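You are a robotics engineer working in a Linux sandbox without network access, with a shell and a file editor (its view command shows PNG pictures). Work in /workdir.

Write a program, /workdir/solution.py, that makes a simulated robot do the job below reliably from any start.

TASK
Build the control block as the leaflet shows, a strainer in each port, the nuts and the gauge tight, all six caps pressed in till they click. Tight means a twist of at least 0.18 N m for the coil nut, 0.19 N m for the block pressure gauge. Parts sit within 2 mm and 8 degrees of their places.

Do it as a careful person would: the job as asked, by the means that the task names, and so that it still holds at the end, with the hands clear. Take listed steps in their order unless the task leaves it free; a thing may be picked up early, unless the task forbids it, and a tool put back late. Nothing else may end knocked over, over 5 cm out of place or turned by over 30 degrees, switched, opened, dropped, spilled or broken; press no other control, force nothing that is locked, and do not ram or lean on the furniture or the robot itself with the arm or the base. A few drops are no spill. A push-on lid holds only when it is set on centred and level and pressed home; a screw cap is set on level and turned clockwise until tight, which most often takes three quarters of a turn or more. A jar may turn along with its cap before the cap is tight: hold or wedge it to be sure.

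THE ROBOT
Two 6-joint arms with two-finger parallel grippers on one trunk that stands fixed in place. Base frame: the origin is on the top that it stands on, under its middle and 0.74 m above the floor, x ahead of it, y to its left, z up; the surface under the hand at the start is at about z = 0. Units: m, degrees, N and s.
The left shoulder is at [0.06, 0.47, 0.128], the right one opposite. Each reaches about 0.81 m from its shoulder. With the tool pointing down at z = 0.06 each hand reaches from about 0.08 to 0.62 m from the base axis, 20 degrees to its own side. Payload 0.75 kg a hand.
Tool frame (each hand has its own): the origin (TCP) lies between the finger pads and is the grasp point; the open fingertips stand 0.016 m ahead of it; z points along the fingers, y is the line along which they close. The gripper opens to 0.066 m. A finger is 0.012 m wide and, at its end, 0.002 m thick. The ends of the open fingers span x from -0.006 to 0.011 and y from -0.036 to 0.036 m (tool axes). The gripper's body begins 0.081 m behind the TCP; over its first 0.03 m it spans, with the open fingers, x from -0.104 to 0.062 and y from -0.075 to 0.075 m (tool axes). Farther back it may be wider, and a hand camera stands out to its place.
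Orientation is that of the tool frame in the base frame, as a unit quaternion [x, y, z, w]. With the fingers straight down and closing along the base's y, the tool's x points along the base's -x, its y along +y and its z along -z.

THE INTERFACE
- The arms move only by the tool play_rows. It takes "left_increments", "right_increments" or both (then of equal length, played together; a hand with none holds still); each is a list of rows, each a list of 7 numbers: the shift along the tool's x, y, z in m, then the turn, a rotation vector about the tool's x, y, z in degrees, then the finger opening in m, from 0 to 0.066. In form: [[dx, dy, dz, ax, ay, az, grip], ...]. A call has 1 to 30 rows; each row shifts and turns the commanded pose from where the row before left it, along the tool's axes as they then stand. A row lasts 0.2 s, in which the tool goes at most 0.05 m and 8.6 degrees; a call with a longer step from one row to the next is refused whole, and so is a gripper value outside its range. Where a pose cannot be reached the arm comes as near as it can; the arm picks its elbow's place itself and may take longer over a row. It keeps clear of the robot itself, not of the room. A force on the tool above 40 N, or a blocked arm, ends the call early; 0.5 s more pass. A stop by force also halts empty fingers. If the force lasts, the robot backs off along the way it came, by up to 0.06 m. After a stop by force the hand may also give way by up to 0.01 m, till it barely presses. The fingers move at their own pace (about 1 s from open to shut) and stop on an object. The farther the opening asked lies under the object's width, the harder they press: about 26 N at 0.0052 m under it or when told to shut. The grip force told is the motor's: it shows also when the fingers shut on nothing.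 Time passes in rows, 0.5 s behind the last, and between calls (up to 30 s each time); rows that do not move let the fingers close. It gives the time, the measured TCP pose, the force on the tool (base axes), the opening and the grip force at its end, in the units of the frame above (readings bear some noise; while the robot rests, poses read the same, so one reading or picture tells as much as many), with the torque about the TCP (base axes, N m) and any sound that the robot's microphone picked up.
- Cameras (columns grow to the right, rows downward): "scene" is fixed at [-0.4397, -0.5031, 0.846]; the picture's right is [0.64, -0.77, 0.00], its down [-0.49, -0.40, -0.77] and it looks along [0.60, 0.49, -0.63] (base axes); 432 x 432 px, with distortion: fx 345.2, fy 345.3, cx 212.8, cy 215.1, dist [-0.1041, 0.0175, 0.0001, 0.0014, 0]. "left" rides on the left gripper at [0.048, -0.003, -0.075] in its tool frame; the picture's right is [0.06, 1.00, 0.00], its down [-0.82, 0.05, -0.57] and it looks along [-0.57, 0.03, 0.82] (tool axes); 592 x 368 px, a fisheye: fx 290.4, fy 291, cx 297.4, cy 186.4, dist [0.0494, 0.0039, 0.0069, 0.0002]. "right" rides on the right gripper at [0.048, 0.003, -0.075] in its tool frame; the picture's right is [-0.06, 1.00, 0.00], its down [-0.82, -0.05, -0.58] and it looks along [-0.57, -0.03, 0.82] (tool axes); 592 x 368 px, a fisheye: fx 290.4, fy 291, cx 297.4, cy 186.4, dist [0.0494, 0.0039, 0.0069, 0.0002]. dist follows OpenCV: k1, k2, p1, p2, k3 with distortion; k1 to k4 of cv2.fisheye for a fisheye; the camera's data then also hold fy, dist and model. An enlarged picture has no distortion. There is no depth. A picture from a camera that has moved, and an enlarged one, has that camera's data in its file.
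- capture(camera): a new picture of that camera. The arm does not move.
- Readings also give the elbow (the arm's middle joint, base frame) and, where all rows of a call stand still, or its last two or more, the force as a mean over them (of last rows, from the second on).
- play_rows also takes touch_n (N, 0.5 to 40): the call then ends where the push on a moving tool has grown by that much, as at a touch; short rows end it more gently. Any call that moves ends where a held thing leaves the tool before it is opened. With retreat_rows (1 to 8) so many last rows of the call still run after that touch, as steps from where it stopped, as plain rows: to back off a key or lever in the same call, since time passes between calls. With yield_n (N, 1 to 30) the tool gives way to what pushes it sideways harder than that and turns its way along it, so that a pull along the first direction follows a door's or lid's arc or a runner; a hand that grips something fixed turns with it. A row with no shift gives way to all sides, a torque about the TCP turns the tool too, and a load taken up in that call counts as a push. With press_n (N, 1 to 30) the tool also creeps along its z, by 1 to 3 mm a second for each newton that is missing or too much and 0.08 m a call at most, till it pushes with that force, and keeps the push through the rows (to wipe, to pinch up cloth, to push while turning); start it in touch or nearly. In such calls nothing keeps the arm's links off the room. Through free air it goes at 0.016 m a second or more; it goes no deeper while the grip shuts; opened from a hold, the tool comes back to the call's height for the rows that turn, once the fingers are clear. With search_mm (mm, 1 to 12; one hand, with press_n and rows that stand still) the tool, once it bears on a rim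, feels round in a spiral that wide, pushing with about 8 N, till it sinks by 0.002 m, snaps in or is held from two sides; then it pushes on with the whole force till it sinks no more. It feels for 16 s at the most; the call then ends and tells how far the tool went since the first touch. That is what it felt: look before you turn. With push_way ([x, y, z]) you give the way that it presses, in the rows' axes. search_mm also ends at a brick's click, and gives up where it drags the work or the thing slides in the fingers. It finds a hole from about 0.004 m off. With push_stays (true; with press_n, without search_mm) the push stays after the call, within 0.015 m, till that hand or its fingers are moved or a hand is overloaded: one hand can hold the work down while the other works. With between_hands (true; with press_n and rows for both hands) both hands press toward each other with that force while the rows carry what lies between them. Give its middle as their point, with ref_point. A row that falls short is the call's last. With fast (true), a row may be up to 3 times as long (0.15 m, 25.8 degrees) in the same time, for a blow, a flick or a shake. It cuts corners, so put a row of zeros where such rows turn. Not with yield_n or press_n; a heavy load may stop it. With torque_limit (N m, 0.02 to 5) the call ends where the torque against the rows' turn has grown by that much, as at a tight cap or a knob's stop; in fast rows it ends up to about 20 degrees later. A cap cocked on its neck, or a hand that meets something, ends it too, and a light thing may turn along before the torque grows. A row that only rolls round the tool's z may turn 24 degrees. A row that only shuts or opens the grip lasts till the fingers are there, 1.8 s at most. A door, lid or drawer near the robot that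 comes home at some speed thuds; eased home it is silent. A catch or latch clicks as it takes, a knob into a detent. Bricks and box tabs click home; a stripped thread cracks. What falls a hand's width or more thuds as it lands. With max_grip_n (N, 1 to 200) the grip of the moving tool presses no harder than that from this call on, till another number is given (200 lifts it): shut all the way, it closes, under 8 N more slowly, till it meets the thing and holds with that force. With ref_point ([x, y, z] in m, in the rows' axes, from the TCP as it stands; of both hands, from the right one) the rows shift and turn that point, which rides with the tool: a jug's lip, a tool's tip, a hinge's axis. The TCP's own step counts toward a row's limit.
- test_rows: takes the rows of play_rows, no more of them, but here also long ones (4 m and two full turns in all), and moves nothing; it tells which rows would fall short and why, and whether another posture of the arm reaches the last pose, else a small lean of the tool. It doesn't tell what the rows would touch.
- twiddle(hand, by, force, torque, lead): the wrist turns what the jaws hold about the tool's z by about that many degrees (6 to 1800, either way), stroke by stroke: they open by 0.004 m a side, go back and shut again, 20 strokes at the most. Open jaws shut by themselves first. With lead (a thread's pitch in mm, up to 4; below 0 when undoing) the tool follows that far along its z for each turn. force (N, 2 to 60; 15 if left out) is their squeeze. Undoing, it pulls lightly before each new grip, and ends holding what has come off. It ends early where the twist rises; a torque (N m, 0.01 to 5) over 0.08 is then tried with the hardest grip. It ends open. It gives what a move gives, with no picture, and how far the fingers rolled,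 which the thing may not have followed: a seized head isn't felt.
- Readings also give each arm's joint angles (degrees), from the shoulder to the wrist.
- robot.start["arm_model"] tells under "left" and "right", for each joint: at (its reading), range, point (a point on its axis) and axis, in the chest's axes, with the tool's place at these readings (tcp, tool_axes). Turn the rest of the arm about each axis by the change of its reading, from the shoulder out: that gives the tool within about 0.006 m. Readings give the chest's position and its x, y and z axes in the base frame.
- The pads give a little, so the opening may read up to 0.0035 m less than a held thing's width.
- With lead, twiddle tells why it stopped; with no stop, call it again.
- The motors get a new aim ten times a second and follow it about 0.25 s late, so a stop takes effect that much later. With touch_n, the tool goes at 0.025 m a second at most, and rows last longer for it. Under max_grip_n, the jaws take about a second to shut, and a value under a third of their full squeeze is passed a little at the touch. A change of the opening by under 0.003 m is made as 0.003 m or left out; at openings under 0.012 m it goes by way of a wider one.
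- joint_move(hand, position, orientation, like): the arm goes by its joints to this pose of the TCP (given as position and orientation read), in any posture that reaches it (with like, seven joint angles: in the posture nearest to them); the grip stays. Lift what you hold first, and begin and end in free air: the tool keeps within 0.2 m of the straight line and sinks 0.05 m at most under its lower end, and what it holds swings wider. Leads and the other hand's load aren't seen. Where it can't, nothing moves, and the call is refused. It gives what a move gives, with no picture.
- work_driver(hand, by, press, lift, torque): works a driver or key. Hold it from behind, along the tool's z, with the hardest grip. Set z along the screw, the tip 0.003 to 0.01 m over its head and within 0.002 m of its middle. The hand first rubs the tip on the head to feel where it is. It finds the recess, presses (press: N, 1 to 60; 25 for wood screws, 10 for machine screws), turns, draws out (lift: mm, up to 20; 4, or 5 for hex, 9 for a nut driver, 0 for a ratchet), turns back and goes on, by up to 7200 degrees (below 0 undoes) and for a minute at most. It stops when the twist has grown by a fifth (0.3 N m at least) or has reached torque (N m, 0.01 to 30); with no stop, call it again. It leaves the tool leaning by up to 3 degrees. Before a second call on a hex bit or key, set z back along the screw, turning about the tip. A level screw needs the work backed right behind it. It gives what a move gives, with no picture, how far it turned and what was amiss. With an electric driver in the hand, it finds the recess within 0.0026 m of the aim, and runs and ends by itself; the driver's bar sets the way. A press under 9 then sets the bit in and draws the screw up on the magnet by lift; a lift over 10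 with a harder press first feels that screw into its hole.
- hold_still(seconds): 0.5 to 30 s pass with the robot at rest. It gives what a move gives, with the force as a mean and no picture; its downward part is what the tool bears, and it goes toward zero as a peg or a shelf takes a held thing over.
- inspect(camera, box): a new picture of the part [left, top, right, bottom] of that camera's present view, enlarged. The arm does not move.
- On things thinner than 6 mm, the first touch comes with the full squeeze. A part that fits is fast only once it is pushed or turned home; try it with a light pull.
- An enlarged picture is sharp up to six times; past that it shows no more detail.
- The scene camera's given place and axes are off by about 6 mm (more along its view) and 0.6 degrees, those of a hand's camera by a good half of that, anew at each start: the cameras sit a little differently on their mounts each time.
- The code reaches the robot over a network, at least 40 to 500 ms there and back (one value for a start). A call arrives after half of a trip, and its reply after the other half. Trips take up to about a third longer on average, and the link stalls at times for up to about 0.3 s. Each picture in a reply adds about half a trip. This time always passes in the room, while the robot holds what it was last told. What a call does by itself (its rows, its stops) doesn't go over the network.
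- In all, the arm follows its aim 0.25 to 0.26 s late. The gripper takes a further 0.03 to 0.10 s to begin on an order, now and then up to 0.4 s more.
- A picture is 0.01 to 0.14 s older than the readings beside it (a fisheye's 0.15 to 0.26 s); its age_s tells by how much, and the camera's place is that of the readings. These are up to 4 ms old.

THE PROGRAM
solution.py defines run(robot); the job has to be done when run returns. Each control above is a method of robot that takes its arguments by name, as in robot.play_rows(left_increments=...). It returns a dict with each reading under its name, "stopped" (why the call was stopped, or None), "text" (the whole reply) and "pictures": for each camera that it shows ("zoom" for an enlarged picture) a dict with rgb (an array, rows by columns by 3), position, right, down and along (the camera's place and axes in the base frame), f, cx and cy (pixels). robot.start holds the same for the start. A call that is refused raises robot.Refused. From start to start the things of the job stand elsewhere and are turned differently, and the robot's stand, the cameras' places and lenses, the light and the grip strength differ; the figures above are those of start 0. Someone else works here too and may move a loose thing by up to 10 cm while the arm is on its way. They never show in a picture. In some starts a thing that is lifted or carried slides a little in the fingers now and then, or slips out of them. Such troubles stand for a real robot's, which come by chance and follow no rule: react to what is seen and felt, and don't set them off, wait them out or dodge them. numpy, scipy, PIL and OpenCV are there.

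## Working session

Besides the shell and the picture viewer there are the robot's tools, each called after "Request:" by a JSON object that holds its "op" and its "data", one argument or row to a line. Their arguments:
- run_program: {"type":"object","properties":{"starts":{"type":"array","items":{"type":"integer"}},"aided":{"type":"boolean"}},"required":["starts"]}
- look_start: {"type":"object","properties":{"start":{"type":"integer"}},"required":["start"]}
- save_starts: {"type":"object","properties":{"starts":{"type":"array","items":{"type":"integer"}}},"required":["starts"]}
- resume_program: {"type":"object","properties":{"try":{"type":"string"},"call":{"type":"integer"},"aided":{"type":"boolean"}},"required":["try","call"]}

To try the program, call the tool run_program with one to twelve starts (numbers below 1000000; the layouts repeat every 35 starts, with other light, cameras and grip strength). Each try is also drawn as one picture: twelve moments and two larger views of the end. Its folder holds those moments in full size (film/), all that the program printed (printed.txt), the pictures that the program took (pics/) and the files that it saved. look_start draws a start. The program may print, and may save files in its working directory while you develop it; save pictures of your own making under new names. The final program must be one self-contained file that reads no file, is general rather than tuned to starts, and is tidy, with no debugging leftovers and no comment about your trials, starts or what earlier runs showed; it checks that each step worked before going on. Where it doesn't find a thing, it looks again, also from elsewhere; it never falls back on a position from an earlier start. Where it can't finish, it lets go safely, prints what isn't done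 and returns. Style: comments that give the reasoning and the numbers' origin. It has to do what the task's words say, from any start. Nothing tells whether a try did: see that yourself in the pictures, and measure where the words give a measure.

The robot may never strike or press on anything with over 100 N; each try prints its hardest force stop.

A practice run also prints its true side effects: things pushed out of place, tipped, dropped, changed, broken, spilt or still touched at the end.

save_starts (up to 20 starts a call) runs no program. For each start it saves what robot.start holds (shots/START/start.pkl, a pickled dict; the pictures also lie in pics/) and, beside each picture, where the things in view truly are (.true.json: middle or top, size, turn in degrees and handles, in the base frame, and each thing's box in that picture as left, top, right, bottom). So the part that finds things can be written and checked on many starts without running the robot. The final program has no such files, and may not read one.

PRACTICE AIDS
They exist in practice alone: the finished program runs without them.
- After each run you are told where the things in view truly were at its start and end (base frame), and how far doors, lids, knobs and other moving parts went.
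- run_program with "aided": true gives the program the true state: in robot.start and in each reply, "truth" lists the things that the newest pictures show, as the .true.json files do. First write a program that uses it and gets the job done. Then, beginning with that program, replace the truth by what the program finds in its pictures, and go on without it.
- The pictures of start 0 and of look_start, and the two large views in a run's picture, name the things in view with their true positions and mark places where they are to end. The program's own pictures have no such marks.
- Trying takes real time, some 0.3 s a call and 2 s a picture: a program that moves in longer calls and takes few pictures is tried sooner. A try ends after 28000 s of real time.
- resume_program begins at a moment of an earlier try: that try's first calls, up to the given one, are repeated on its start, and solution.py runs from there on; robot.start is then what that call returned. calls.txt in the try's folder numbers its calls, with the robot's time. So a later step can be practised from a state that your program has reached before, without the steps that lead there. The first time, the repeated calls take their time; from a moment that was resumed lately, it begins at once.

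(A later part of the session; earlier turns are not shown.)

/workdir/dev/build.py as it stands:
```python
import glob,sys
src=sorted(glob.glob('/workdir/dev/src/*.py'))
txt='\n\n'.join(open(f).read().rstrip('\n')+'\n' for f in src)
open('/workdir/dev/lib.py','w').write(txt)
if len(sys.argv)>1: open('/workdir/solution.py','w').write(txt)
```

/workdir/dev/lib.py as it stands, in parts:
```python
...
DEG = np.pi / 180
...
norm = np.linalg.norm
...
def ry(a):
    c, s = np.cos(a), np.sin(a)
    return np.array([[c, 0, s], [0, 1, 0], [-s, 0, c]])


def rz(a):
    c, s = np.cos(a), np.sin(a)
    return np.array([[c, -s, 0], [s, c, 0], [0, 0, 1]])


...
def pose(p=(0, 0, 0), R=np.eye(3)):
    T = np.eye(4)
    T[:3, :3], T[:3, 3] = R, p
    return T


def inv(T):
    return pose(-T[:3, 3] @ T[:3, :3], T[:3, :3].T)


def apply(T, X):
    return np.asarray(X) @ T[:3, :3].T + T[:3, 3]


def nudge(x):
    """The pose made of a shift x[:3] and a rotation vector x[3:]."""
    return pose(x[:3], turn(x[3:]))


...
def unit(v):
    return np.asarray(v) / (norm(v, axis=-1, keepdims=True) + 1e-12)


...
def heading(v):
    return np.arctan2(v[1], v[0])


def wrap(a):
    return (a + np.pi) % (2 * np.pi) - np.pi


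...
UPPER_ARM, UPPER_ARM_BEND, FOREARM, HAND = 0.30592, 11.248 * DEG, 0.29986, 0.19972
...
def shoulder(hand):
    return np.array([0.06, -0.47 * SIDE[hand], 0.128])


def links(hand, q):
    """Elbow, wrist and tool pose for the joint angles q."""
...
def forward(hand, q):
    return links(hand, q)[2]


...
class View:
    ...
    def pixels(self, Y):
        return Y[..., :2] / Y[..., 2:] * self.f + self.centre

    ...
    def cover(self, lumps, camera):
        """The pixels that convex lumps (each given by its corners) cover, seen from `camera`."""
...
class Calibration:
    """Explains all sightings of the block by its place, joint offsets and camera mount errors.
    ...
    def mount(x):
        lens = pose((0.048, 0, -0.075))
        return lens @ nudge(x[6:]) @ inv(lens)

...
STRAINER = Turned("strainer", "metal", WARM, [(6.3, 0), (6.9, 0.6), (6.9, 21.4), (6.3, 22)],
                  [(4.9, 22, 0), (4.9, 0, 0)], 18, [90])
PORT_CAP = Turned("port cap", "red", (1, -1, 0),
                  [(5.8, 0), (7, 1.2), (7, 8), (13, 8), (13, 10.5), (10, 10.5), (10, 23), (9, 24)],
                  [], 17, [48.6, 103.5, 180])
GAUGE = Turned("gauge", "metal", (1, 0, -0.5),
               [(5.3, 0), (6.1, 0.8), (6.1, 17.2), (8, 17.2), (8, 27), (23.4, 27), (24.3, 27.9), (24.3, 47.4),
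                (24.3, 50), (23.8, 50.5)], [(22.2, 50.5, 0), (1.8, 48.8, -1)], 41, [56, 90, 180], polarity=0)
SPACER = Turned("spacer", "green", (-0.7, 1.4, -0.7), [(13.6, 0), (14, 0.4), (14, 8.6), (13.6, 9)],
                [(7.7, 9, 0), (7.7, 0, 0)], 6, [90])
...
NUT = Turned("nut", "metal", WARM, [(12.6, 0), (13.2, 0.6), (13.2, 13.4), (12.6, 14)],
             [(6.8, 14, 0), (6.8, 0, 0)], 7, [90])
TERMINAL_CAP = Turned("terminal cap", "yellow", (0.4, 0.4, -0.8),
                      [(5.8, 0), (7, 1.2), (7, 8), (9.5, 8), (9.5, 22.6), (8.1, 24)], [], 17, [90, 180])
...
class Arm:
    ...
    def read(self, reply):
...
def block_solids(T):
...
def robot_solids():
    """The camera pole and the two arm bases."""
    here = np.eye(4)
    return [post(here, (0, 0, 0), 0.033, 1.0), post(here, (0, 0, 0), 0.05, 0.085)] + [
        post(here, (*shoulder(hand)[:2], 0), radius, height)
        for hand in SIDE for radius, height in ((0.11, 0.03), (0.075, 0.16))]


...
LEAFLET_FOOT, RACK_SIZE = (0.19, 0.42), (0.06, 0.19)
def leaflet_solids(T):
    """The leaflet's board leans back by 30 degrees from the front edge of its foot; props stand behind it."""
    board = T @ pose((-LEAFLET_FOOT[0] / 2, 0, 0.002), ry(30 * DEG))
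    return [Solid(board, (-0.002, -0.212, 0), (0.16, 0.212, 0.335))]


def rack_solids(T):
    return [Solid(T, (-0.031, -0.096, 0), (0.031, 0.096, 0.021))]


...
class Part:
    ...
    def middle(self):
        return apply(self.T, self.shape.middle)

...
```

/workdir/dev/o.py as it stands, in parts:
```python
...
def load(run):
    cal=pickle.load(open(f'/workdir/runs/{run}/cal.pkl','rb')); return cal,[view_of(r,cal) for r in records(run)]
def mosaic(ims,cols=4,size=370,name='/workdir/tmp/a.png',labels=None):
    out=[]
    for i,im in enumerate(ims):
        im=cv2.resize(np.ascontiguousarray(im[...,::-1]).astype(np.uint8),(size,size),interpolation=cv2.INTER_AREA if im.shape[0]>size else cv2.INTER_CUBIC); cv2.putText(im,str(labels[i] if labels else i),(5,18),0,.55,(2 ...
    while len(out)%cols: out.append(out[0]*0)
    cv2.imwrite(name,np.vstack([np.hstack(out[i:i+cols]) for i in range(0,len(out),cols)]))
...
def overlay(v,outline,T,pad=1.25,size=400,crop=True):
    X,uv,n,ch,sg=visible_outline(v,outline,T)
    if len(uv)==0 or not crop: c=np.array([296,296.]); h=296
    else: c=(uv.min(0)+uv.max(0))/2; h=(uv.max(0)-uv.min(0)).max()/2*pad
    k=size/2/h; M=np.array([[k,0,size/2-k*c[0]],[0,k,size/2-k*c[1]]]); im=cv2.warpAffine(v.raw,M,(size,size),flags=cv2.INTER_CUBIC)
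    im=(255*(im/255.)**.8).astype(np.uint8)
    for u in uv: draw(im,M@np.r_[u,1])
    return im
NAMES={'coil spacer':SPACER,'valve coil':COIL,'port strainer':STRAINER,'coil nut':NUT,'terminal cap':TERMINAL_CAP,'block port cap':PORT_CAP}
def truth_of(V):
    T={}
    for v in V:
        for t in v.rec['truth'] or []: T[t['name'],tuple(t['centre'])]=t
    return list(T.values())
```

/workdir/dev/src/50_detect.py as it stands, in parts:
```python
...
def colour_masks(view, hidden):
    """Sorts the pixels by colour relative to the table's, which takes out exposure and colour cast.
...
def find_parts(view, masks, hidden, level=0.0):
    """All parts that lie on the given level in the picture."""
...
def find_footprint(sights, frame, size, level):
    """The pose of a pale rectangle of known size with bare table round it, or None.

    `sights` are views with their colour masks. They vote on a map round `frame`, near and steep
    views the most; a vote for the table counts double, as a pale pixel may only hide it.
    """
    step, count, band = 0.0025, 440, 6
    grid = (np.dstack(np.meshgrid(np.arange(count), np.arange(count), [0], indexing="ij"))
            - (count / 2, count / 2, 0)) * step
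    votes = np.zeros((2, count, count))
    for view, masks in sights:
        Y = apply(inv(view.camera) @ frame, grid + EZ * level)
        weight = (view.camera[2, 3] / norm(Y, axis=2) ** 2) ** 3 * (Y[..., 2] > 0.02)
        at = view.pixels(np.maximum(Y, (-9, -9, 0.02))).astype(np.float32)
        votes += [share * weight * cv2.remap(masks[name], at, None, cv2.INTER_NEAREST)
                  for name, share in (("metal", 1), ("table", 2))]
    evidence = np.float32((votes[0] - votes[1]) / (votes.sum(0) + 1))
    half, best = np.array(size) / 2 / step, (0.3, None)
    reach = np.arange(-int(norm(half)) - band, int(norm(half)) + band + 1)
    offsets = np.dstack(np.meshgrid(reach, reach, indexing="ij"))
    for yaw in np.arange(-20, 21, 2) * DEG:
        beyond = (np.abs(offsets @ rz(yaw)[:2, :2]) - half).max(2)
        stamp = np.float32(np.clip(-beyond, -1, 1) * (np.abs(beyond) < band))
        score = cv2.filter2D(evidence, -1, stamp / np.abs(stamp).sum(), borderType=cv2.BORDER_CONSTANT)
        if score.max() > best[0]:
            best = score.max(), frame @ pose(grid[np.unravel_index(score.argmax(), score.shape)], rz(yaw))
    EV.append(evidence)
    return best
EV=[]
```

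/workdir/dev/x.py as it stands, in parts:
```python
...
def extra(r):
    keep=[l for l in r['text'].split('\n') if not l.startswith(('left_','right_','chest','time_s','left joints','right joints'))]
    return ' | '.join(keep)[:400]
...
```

View /workdir/tmp/a.png

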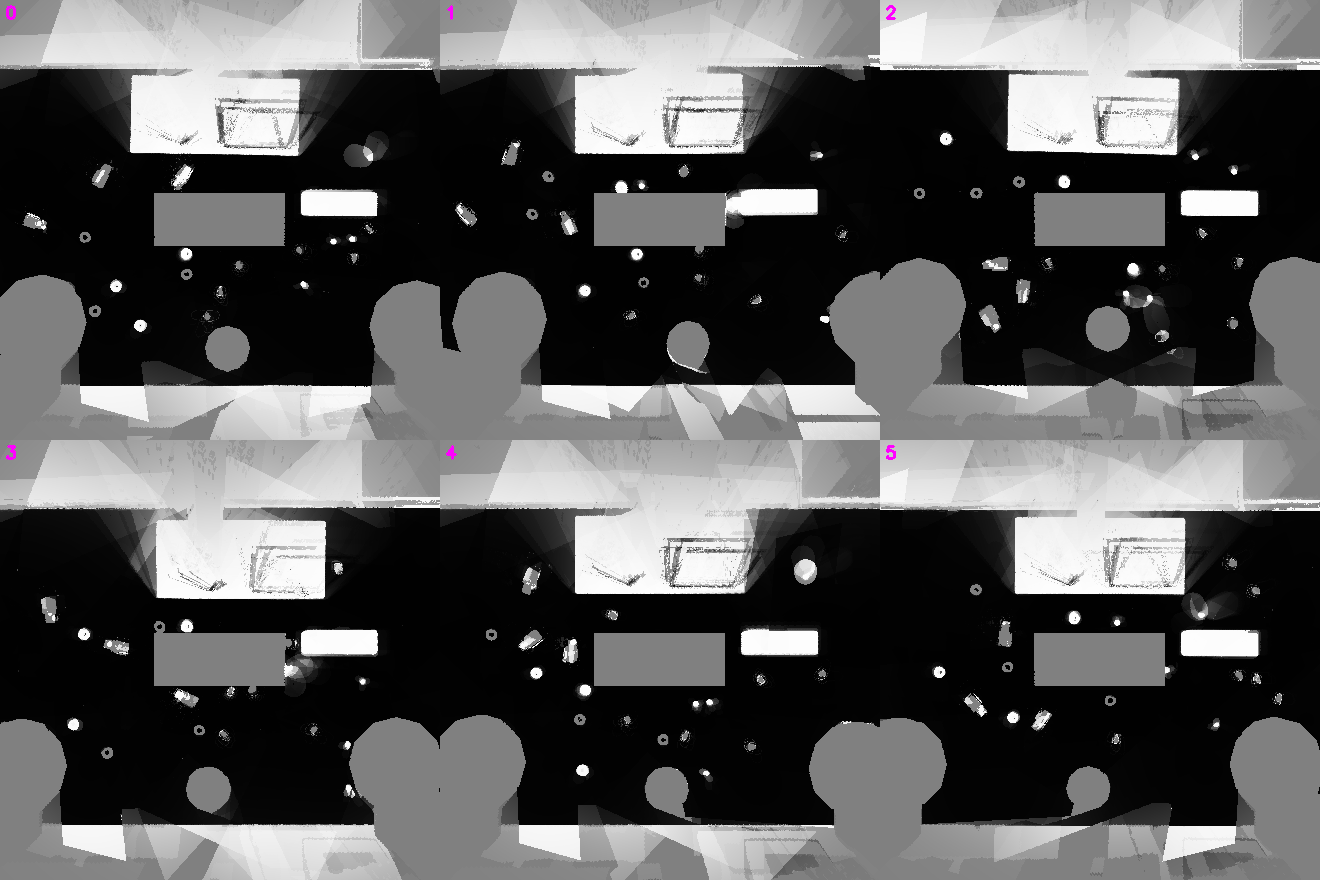

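```bash
cd /workdir/dev && python3 - <<'E'
p='src/50_detect.py'; s=open(p).read()
s=s.replace("    EV.append(evidence)\n    return best\nEV=[]\n","    return best[1]\n").replace("np.arange(-20, 21, 2) * DEG:\n        beyond","np.arange(-20, 21) * DEG:\n        beyond")
open(p,'w').write(s)
E
python3 build.py; cat > t8.py <<'E'
from o import *
import collections
ALL=[]; bad=[]; lab=[]
for s in map(int,sys.argv[1:]):
    cal,V=load(f'017_start{s}'); B=cal['block']; TT=truth_of(V); t0=time.time()
    fix=block_solids(B)+robot_solids()+leaflet_solids(cal[LEAFLET_FOOT])+rack_solids(cal[RACK_SIZE])
    seen=collections.defaultdict(list); extra=[]
    for i,v in enumerate(V[:36]):
        h=cv2.dilate(v.hidden|v.cover([x.corners for x in fix],v.camera),np.ones((5,5),np.uint8))
        for p in find_parts(v,colour_masks(v,h),h):
            d=[norm(p.middle-t['centre']) for t in TT]; k=int(np.argmin(d)); t=TT[k]
            if d[k]<.015:
                ok=NAMES[t['name']] is p.shape and p.rest==(1 if p.shape is TERMINAL_CAP else 0)
                yaw=wrap(heading(p.T[:,2 if p.shape is TERMINAL_CAP else 0])-t['yaw']*DEG)/DEG
                seen[k].append((p.weight,d[k],ok,yaw))
                if not ok: bad.append(overlay(v,p.shape.outline,inv(v.camera)@p.T,1.8,200)); lab.append('%d/%d %s%d %.1f'%(s,i,p.shape.name[:4],p.rest,p.weight))
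            else: extra.append((p,v,i))
    groups=[]
    for p,v,i in sorted(extra,key=lambda e:-e[0].weight):
        for g in groups:
            if norm(g[0][0].middle-p.middle)<.02: g.append((p,v,i)); break
        else: groups.append([(p,v,i)])
    print(s,'%.0fs'%(time.time()-t0),'missing',[(t['name'],t['centre']) for k,t in enumerate(TT) if k not in seen],'min count',min(map(len,seen.values())),'best wrong',[TT[k]['name'] for k,l in seen.items() if not max(l)[2]],'err %.1f max %.1f'%(np.mean([max(l)[1] for l in seen.values()])*1e3,max(max(l)[1] for l in seen.values())*1e3))
    print('   yaw',[(TT[k]['name'][:4],round(max(l)[3])) for k,l in seen.items() if TT[k]['name'] in('valve coil','terminal cap')])
    print('   extra',[(g[0][0].shape.name,''.join(str(e[0].rest) for e in g),round(g[0][0].weight,1)) for g in groups])
    for g in groups[3:]+[g for g in groups if g[0][0].shape is GAUGE]:
        p,v,i=g[0]; bad.append(overlay(v,p.shape.outline,inv(v.camera)@p.T,1.8,200)); lab.append('%d/%d X%s%d %.1f'%(s,i,p.shape.name[:4],p.rest,p.weight))
if bad: mosaic(bad[:48],8,200,labels=lab,name='/workdir/tmp/a%s.png'%sys.argv[1])
E
(python3 t8.py 0 1 3 4 5 8 > ../tmp/o1 2>&1 & python3 t8.py 10 11 14 15 16 18 > ../tmp/o2 2>&1; wait); cat ../tmp/o1 ../tmp/o2 | cut -c1-330
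```

```text
0 20s missing [] min count 2 best wrong [] err 5.0 max 7.7
   yaw [('term', -179), ('valv', 91), ('valv', 90), ('term', 180), ('valv', 91)]
   extra [('port cap', '000000000000000', np.float64(3.7)), ('terminal cap', '111', np.float64(2.7)), ('gauge', '00', np.float64(2.5))]
1 21s missing [] min count 3 best wrong [] err 3.5 max 6.8
   yaw [('valv', 91), ('term', 179), ('term', 180), ('valv', 90), ('valv', 89)]
   extra [('gauge', '00000', np.float64(3.4)), ('terminal cap', '11111111', np.float64(2.9)), ('port cap', '00000000', np.float64(2.6)), ('strainer', '1', np.float64(0.3))]
3 21s missing [] min count 1 best wrong [] err 10.1 max 12.3
   yaw [('valv', 90), ('term', -179), ('term', -180), ('valv', 90), ('valv', 90)]
   extra [('port cap', '0000001000000', np.float64(3.4)), ('gauge', '00001', np.float64(2.8)), ('terminal cap', '1111', np.float64(2.6)), ('coil', '0', np.float64(2.2))]
4 19s missing [] min count 2 best wrong ['coil nut'] err 2.0 max 4.4
   yaw [('term', 180), ('term', -178), ('valv', 91), ('valv', 90), ('valv', 90)]
   extra [('gauge', '000000000000000', np.float64(4.1)), ('port cap', '00000000000', np.float64(3.0)), ('terminal cap', '1111', np.float64(2.6))]
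5 15s missing [] min count 2 best wrong [] err 2.4 max 3.7
   yaw [('term', 180), ('valv', 90), ('term', 179), ('valv', 90), ('valv', 90)]
   extra [('gauge', '00000', np.float64(3.1)), ('port cap', '0', np.float64(2.9)), ('terminal cap', '11111111', np.float64(2.8)), ('spacer', '1', np.float64(0.5))]
8 20s missing [] min count 2 best wrong ['valve coil'] err 8.0 max 12.8
   yaw [('term', 179), ('valv', 89), ('valv', 89), ('term', 179), ('valv', 89)]
   extra [('port cap', '0000000000000', np.float64(3.6)), ('gauge', '0000000000001', np.float64(3.5)), ('strainer', '0', np.float64(2.6)), ('terminal cap', '111111', np.float64(2.4)), ('spacer', '0', np.float64(2.1)), ('coil', '2', np.float64(1.9))]
10 21s missing [] min count 3 best wrong [] err 4.8 max 8.5
   yaw [('valv', 90), ('term', -180), ('valv', 90), ('term', 179), ('valv', 89)]
   extra [('gauge', '00000000', np.float64(3.1)), ('port cap', '00000', np.float64(3.0)), ('terminal cap', '1111111', np.float64(2.6)), ('strainer', '1', np.float64(0.3))]
11 22s missing [] min count 1 best wrong ['port strainer'] err 5.3 max 7.3
   yaw [('term', 178), ('valv', 90), ('valv', 89), ('valv', 89), ('term', 179)]
   extra [('gauge', '0', np.float64(3.1)), ('port cap', '0000000', np.float64(2.8)), ('coil', '0', np.float64(2.8)), ('terminal cap', '11111', np.float64(2.5)), ('gauge', '1', np.float64(1.1)), ('strainer', '0', np.float64(0.9)), ('spacer', '1', np.float64(0.6)), ('coil', '2', np.float64(0.5))]
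14 17s missing [] min count 3 best wrong [] err 5.2 max 8.9
   yaw [('term', -179), ('valv', 91), ('valv', 91), ('term', -179), ('valv', 91)]
   extra [('gauge', '0000', np.float64(3.0)), ('port cap', '00000', np.float64(2.9)), ('terminal cap', '111111', np.float64(2.5)), ('coil', '4', np.float64(1.1))]
15 15s missing [] min count 1 best wrong [] err 4.7 max 7.1
   yaw [('term', 180), ('term', 180), ('valv', 90), ('valv', 90), ('valv', 91)]
   extra [('port cap', '00', np.float64(2.8)), ('terminal cap', '11111', np.float64(2.6)), ('gauge', '00000', np.float64(2.5)), ('gauge', '2', np.float64(0.6))]
16 20s missing [] min count 2 best wrong ['valve coil'] err 2.2 max 3.5
   yaw [('valv', 89), ('valv', 90), ('term', -180), ('term', 180), ('valv', 90)]
   extra [('terminal cap', '1111111', np.float64(2.9)), ('port cap', '00', np.float64(2.8)), ('gauge', '000000', np.float64(2.5)), ('coil', '2', np.float64(0.6))]
18 23s missing [] min count 3 best wrong [] err 5.6 max 6.8
   yaw [('term', -180), ('term', 179), ('valv', 90), ('valv', 90), ('valv', 90)]
   extra [('gauge', '0000000', np.float64(3.2)), ('terminal cap', '111111111', np.float64(3.0)), ('coil', '0', np.float64(2.5)), ('port cap', '00000', np.float64(2.5))]
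```

```bash
cd /workdir/dev && cat > t9.py <<'E'
from o import *
for s in (3,8,18):
    cal,V=load(f'017_start{s}'); B=cal['block']; TT=truth_of(V)
    print(s,cal['x'][:4]*1000,[(x[:6]/DEG,x[6:9]*1000) for x in cal['x'][4:].reshape(-1,12)])
    fix=block_solids(B)+robot_solids()+leaflet_solids(cal[LEAFLET_FOOT])+rack_solids(cal[RACK_SIZE])
    out=[]
    for i,v in enumerate(V[:30]):
        h=cv2.dilate(v.hidden|v.cover([x.corners for x in fix],v.camera),np.ones((5,5),np.uint8))
        e=[]
        for p in find_parts(v,colour_masks(v,h),h):
            d=[norm(p.middle-t['centre']) for t in TT]; k=int(np.argmin(d)); t=TT[k]
            if d[k]<.025 and p.weight>1.8: e.append(np.r_[t['centre'][:2],(p.middle-t['centre'])[:2]])
        if e and i%3==0 or i>19 and e: out.append('%d%s %s'%(i,v.arm.hand[0],np.round(np.mean(e,0)*1000).astype(int)))
    print('   ',' '.join(out))
E
python3 t9.py
```

```text
3 [309.17  72.08  -0.39   0.56] [(array([-1.59,  0.27,  0.07,  4.45,  2.27, -0.45]), array([ 0.43, -2.47,  3.9 ])), (array([ 0.32,  0.16, -0.3 ,  0.38,  1.79,  1.21]), array([3.39, 1.12, 2.73]))]
    0l [281  36 -11   3] 3l [311 231 -11   1] 6l [175 -27 -11   2] 9l [198 118 -10   2] 12r [338  32 -11   3] 15r [277  82 -12   1] 18r [435   9 -11   2] 20r [ 227 -208   -8    2] 21r [  70 -336   -8    0] 22l [364 421 -10   3] 23l [139 120 -10   3] 24l [412 448  -8   2] 25l [406 416  -9   2] 26l [226 277 -10   2] 27l [178 116 -10   2] 28r [ 279 -388   -4    1] 29r [ 474 -332   -4    4]
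8 [328.3   15.46   0.8  -15.  ] [(array([ 0.62,  0.04, -0.18, -2.78, -2.83, -3.08]), array([4.28, 4.77, 1.76])), (array([-2.27, -0.28, -0.19,  3.05,  0.8 , -0.76]), array([-4.84, -0.17,  5.07]))]
    0l [296 145  10  -4] 3l [343 221  12  -5] 9l [300 -30   8  -3] 12r [ 343 -192    5   -5] 15r [199  76  10  -4] 18r [214 237  12  -3] 20r [ 157 -304    1   -1] 21l [316 343   9  -5] 22l [175 297  10  -6] 23l [413 340   7  -5] 25r [ 332 -265    1   -3] 26r [ 203 -327   -1    0] 27r [ 310 -412   -2   -3] 28r [214 254  11  -4] 29l [299 282   9  -5]
18 [314.74  22.02  -0.09  -3.82] [(array([-0.55,  0.02,  0.25,  1.63,  1.12, -0.39]), array([ 6.85,  0.62, -4.55])), (array([-1.24, -0.27,  0.41,  3.54,  1.28, -2.49]), array([ 0.84, -4.36, -0.19]))]
    0l [332 108  -5   2] 3l [337 192  -5   1] 9l [434  66  -6   3] 12r [426 -93  -6   2] 15r [188  98  -4   1] 18r [372 116  -5   1] 20r [ 134 -156   -5    2] 21l [334 346  -6   1] 22l [202 116  -5   2] 23l [402 336  -6   2] 25r [ 334 -275   -6    2] 26r [ 132 -227   -5    3] 27r [ 234 -331   -7    1] 29r [330 119  -5   1]
```

View /workdir/tmp/a0.png

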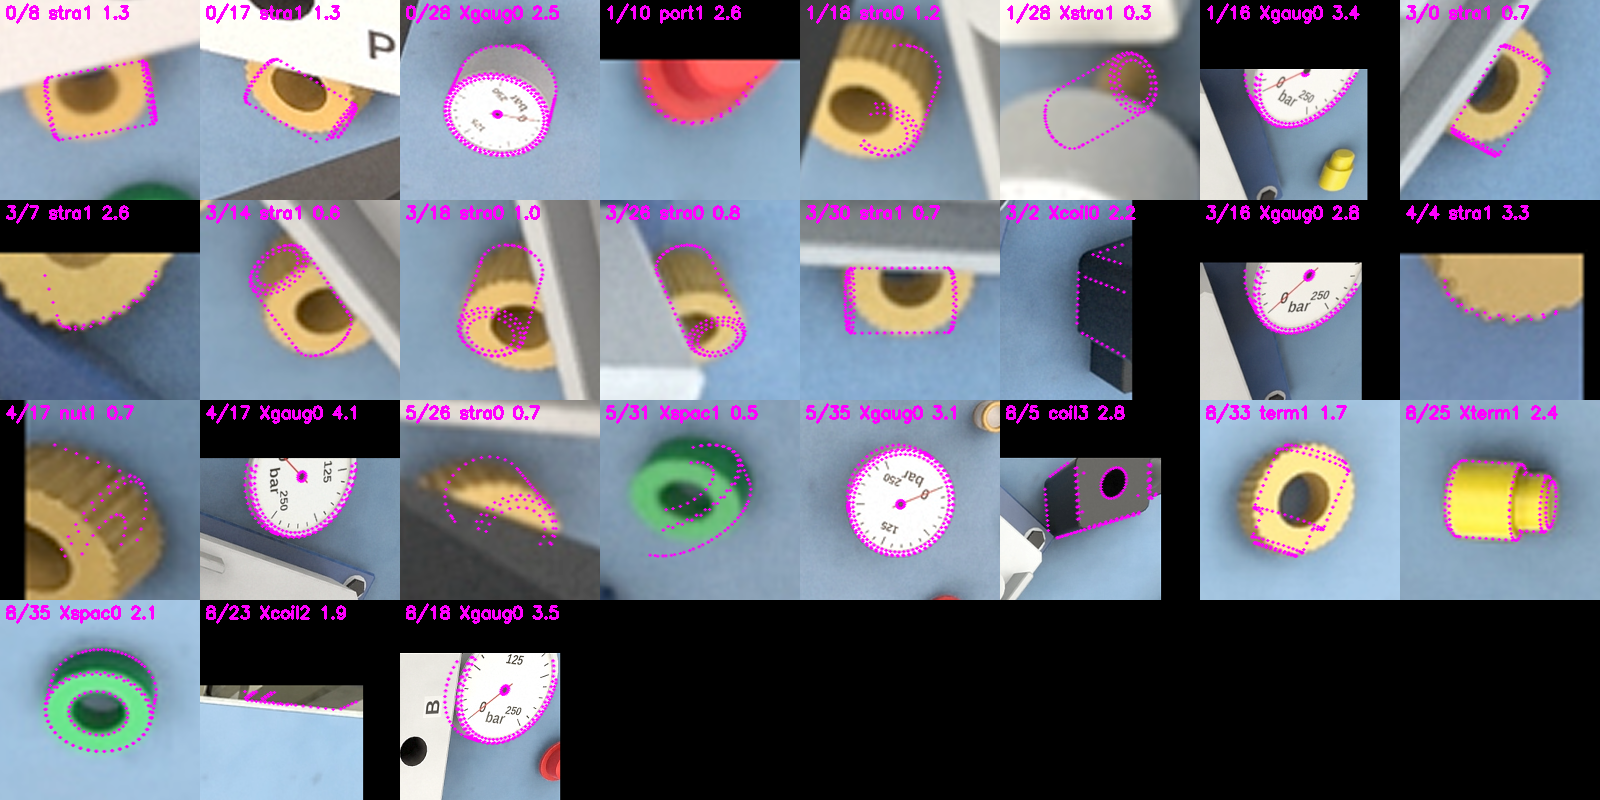

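```bash
cd /workdir/dev && cat > t10.py <<'E'
from o import *
from scipy.optimize import least_squares
SP=np.r_[Calibration.ARM_SPREAD]
def model(hand,q,e,mode):
    b=e[12:18]; S=pose(shoulder(hand)*(1,1,0))
    return S@nudge(b)@inv(S)@forward(hand,q+e[:6])
for s in (0,1,3,4,5,8,10,11,14,15,16,18):
    cal=pickle.load(open(f'/workdir/runs/017_start{s}/cal.pkl','rb')); out=[]
    for mode,bs in enumerate(([1e-6]*6,[.004,.004,1e-6,1e-6,1e-6,1e-6],[.004,.004,.004,1e-6,1e-6,1e-6],[.004,.004,.004,.01,.01,1e-6])):
        sp=np.r_[SP,bs]
        def mis(x):
            B=pose(x[:3],rz(x[3])); E=x[4:].reshape(2,18)*sp; rows=[x[4:],[x[2]/.0005]]
            for k,q,told,seen,w in cal['sightings']:
                D=inv(B@seen)@model(('left','right')[k],q,E[k],mode)@Calibration.mount(E[k][:12])@told
                rows.append(w@np.r_[D[:3,3],cv2.Rodrigues(D[:3,:3])[0].ravel()])
            return np.concatenate(rows)
        x0=np.r_[cal['x'][:4],(np.c_[cal['x'][4:].reshape(2,12),np.zeros((2,6))]/sp).ravel()]
        r=least_squares(mis,x0,method='lm',max_nfev=400); E=r.x[4:].reshape(2,18)*sp
        out.append('%.0f+%.0f'%((r.fun[37:]**2).sum(),(r.fun[:37]**2).sum()))
        if mode==3: out.append(str(np.round(r.x[:2]*1e3,1))+str(np.round(E[:,12:17]*[1e3,1e3,1e3,57,57],1).ravel()))
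    print(s,*out)
E
python3 t10.py
```

```text
0 116+10 96+11 84+11 63+11 [320.7  24.9][ 0.3  1.3 -0.6 -0.1  0.2 -0.3 -1.3  2.3  0.2  0. ]
1 544+16 492+11 488+8 183+9 [319.1 -31.9][-0.8  0.6 -1.9 -0.3  0.6  0.8 -0.6 -0.7  0.1  0.6]
3 141+11 104+9 103+9 82+10 [312.3  72.6][-0.8 -2.1 -0.3  0.3  0.2  0.8  2.1  0.5  0.   0.2]
4 104+9 93+8 91+8 32+8 [321.2 -29.2][-0.  -0.5 -0.5  0.1 -0.3  0.   0.5  0.5  0.  -0.3]
5 109+10 106+10 100+10 79+10 [271.   20.8][-0.6  0.8 -1.5 -0.2 -0.2  0.6 -0.8  0.9 -0.1 -0.1]
8 222+21 145+17 141+17 89+16 [325.   16.1][-1.3  2.5 -1.  -0.2  0.2  1.3 -2.5  0.6  0.3  0. ]
10 253+10 221+10 220+9 185+10 [324.9 -28.3][-0.6 -1.5 -1.  -0.  -0.3  0.6  1.5 -0.6 -0.4  0.2]
11 487+14 430+14 419+14 159+15 [319.9  65.6][ 0.1  2.4  0.4 -0.2  0.7 -0.1 -2.4  2.5 -0.1 -0.1]
14 145+14 135+12 130+12 114+14 [325.5  23.6][ 1.9 -1.   0.9  0.1  0.1 -1.9  1.  -0.9 -0.6  0.4]
15 343+29 292+22 283+20 133+19 [321.3  66.3][ 2.1  2.4 -1.8 -0.4  0.4 -2.1 -2.4  0.3 -0.3 -0.1]
16 144+17 125+16 108+16 102+17 [318.9 -26.9][-1.6  1.3 -1.2 -0.1  0.   1.6 -1.3  2.4  0.3 -0.3]
18 127+13 118+13 112+13 95+13 [313.8  22.5][-1.5  0.7 -0.4  0.1  0.2  1.5 -0.7  1.5  0.3 -0.1]
```

```bash
cd /workdir/dev && cat > t11.py <<'E'
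from o import *
from scipy.optimize import least_squares
import os
def obs(s):
    f=f'/workdir/tmp/lm{s}.pkl'
    if os.path.exists(f): return pickle.load(open(f,'rb'))
    cal,V=load(f'017_start{s}'); B=cal['block']; TT=truth_of(V); O=[]
    fix=block_solids(B)+robot_solids()+leaflet_solids(cal[LEAFLET_FOOT])+rack_solids(cal[RACK_SIZE])
    for i,v in enumerate(V):
        h=cv2.dilate(v.hidden|v.cover([x.corners for x in fix],v.camera),np.ones((5,5),np.uint8))
        for p in find_parts(v,colour_masks(v,h),h):
            d=[norm(p.middle-t['centre']) for t in TT]; k=int(np.argmin(d)); t=TT[k]
            if d[k]<.025 and p.weight>1.5 and p.shape is NAMES[t['name']] and p.shape in(SPACER,NUT,PORT_CAP,STRAINER) and p.rest==0:
                u=v.pixels(apply(inv(v.camera),p.middle))
                if (u>50).all() and (u<540).all(): O.append((int(v.arm.hand=='right'),v.q,v.told,unit(apply(inv(v.camera),p.middle)),np.r_[t['centre'][:2],p.middle[2]]))
    pickle.dump((cal,O),open(f,'wb')); return cal,O
def fk(hand,q,e):
    q=q+e[:6]; q0=q.copy()
    el,wr,T=links(hand,q); S=shoulder(hand)
    r=lambda p,o:norm((p-o)[:2])
    q=q+e[21:27]*(q0-[0,.5,1.3,0,1.3,0])
    q[1]+=e[27]*(r(wr,S)+.5*r(el,S)); q[2]+=e[28]*r(wr,el)
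    w=rz(q[0]); el=S+(w@ry(q[1]+UPPER_ARM_BEND))[:,2]*(UPPER_ARM+e[18]); fo=w@ry(q[1]+q[2]); wr=el+fo[:,2]*(FOREARM+e[19]); R=fo@rz(q[3])@ry(q[4])@rz(q[5])
    P=pose(S*(1,1,0)); return P@nudge(e[12:18])@inv(P)@pose(wr+R[:,2]*(HAND+e[20]),R)
G={'shift':([12,13,14],.006),'tilt':([15,16],.01),'len':([18,19],.003),'gain':([21,22,23,24,25,26],.01),'sag':([27,28],.02)}
for s in map(int,sys.argv[1:]):
    cal,O=obs(s); print(s,len(O))
    for use in ([],['shift'],['shift','tilt'],['shift','sag'],['shift','gain'],['shift','len'],list(G)):
        sp=np.r_[Calibration.ARM_SPREAD,np.zeros(17)]
        for u in use: sp[G[u][0]]=G[u][1]
        idx=np.flatnonzero(sp); n=len(idx)
        def full(x):
            E=np.zeros((2,29)); E[:,idx]=x[4:].reshape(2,n)*sp[idx]; return E
        def mis(x):
            B=pose(x[:3],rz(x[3])); E=full(x); rows=[x[4:],[x[2]/.0005]]; M=[Calibration.mount(e[:12]) for e in E]; C={}
            def cam(k,q):
                key=(k,q.tobytes())
                if key not in C: C[key]=fk(('left','right')[k],q,E[k])@M[k]
                return C[key]
            for k,q,told,seen,w in cal['sightings']:
                D=inv(B@seen)@cam(k,q)@told; rows.append(w@np.r_[D[:3,3],cv2.Rodrigues(D[:3,:3])[0].ravel()])
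            for k,q,told,ray,X in O:
                Y=apply(inv(cam(k,q)@told),X); rows.append((Y-ray*norm(Y))[:2]/.0006)
            return np.concatenate(rows)
        r=least_squares(mis,np.r_[cal['x'][:4],np.zeros(2*n)],method='lm',max_nfev=8*(2*n+4)); E=full(r.x); a=2*n+1; b=a+6*len(cal['sightings'])
        print('  ',use,'%.0f+%.0f+%.0f'%tuple((f**2).sum() for f in (r.fun[:a],r.fun[a:b],r.fun[b:])),np.round(r.x[:3]*1e3,1),np.round(E[:,idx[12:]]*1e3).astype(int).tolist() if len(use)<3 else '')
E
(python3 t11.py 1 3 > ../tmp/o1 2>&1 & python3 t11.py 8 11 > ../tmp/o2 2>&1; wait); cat ../tmp/o1 ../tmp/o2 | cut -c1-230
```

```text
1 81
   [] 13+824+867 [319.7 -30.9   1.2] [[], []]
   ['shift'] 10+630+318 [319.9 -30.1   0.9] [[-3, 1, -1], [5, -1, 1]]
   ['shift', 'tilt'] 14+191+60 [320.1 -30.2   1. ] [[-4, 1, 0, -3, 10], [5, -1, 1, -1, 14]]
   ['shift', 'sag'] 16+613+285 [319.9 -30.    0.8] [[-3, 1, -1, 9, -13], [5, -1, 1, -5, 47]]
   ['shift', 'gain'] 12+592+280 [320.1 -30.    0.9] [[-3, 0, -3, 2, 4, 1, 4, 1, 0], [5, -2, 1, 1, 3, 5, 3, 2, 0]]
   ['shift', 'len'] 13+594+300 [320.1 -30.1   1.1] [[-4, 2, -1, 1, 0], [4, -2, 0, 2, 1]]
   ['shift', 'tilt', 'len', 'gain', 'sag'] 17+168+56 [320.1 -30.1   1.1] 
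3 73
   [] 9+1514+3268 [317.6  70.8  -0.1] [[], []]
   ['shift'] 13+124+857 [319.5  70.    0.3] [[9, -4, -1], [5, 1, 1]]
   ['shift', 'tilt'] 15+118+785 [319.7  69.9   0.4] [[8, -4, -1, 11, 7], [5, 1, 1, 1, 2]]
   ['shift', 'sag'] 16+121+848 [319.5  70.    0.3] [[9, -4, -2, 4, -26], [5, 1, 0, 2, -15]]
   ['shift', 'gain'] 18+146+740 [319.6  70.    0.3] [[11, -7, -3, 9, 7, -2, -2, -5, 0], [6, 2, 0, 2, 1, -1, 0, 1, 0]]
   ['shift', 'len'] 13+139+812 [319.4  70.    0.2] [[9, -4, -1, -1, 0], [5, 1, 0, 0, 0]]
   ['shift', 'tilt', 'len', 'gain', 'sag'] 43+111+625 [319.6  70.    0.4] 
8 57
   [] 24+1375+1643 [322.6  18.8   1. ] [[], []]
   ['shift'] 19+177+91 [320.2  20.    0.6] [[-10, 4, -1], [1, -2, 1]]
   ['shift', 'tilt'] 19+113+42 [320.1  20.    0.6] [[-10, 4, -1, 1, 4], [1, -1, 1, 4, 5]]
   ['shift', 'sag'] 21+171+91 [320.2  20.    0.6] [[-10, 4, 0, -1, -17], [2, -2, 1, 4, -10]]
   ['shift', 'gain'] 19+160+82 [320.2  20.2   0.6] [[-10, 4, -1, 0, -2, -1, 1, 0, 0], [1, -2, 0, -1, 3, 2, 5, 0, 0]]
   ['shift', 'len'] 20+166+92 [320.3  20.3   0.6] [[-10, 4, 0, 0, 0], [2, -2, 0, 1, 0]]
   ['shift', 'tilt', 'len', 'gain', 'sag'] 22+86+35 [320.   20.2   0.5] 
11 69
   [] 13+1067+868 [320.2  68.3   0.5] [[], []]
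   ['shift'] 20+441+183 [320.  70.   1.] [[-3, 4, 0], [6, -1, 4]]
   ['shift', 'tilt'] 19+178+82 [320.   69.9   1. ] [[-3, 3, 0, -7, 9], [6, -1, 4, -3, -2]]
   ['shift', 'sag'] 20+438+176 [319.9  70.1   0.9] [[-3, 4, 0, 5, 1], [6, -1, 3, 1, -9]]
   ['shift', 'gain'] 19+419+171 [319.8  70.2   0.9] [[-3, 4, 0, 0, 4, 0, -3, -4, 0], [6, -2, 4, -5, -2, 0, 0, 2, 0]]
   ['shift', 'len'] 19+434+181 [319.9  70.1   0.9] [[-3, 4, 1, 0, -1], [6, 0, 4, 0, 0]]
   ['shift', 'tilt', 'len', 'gain', 'sag'] 21+140+68 [319.9  70.1   0.9] 
```

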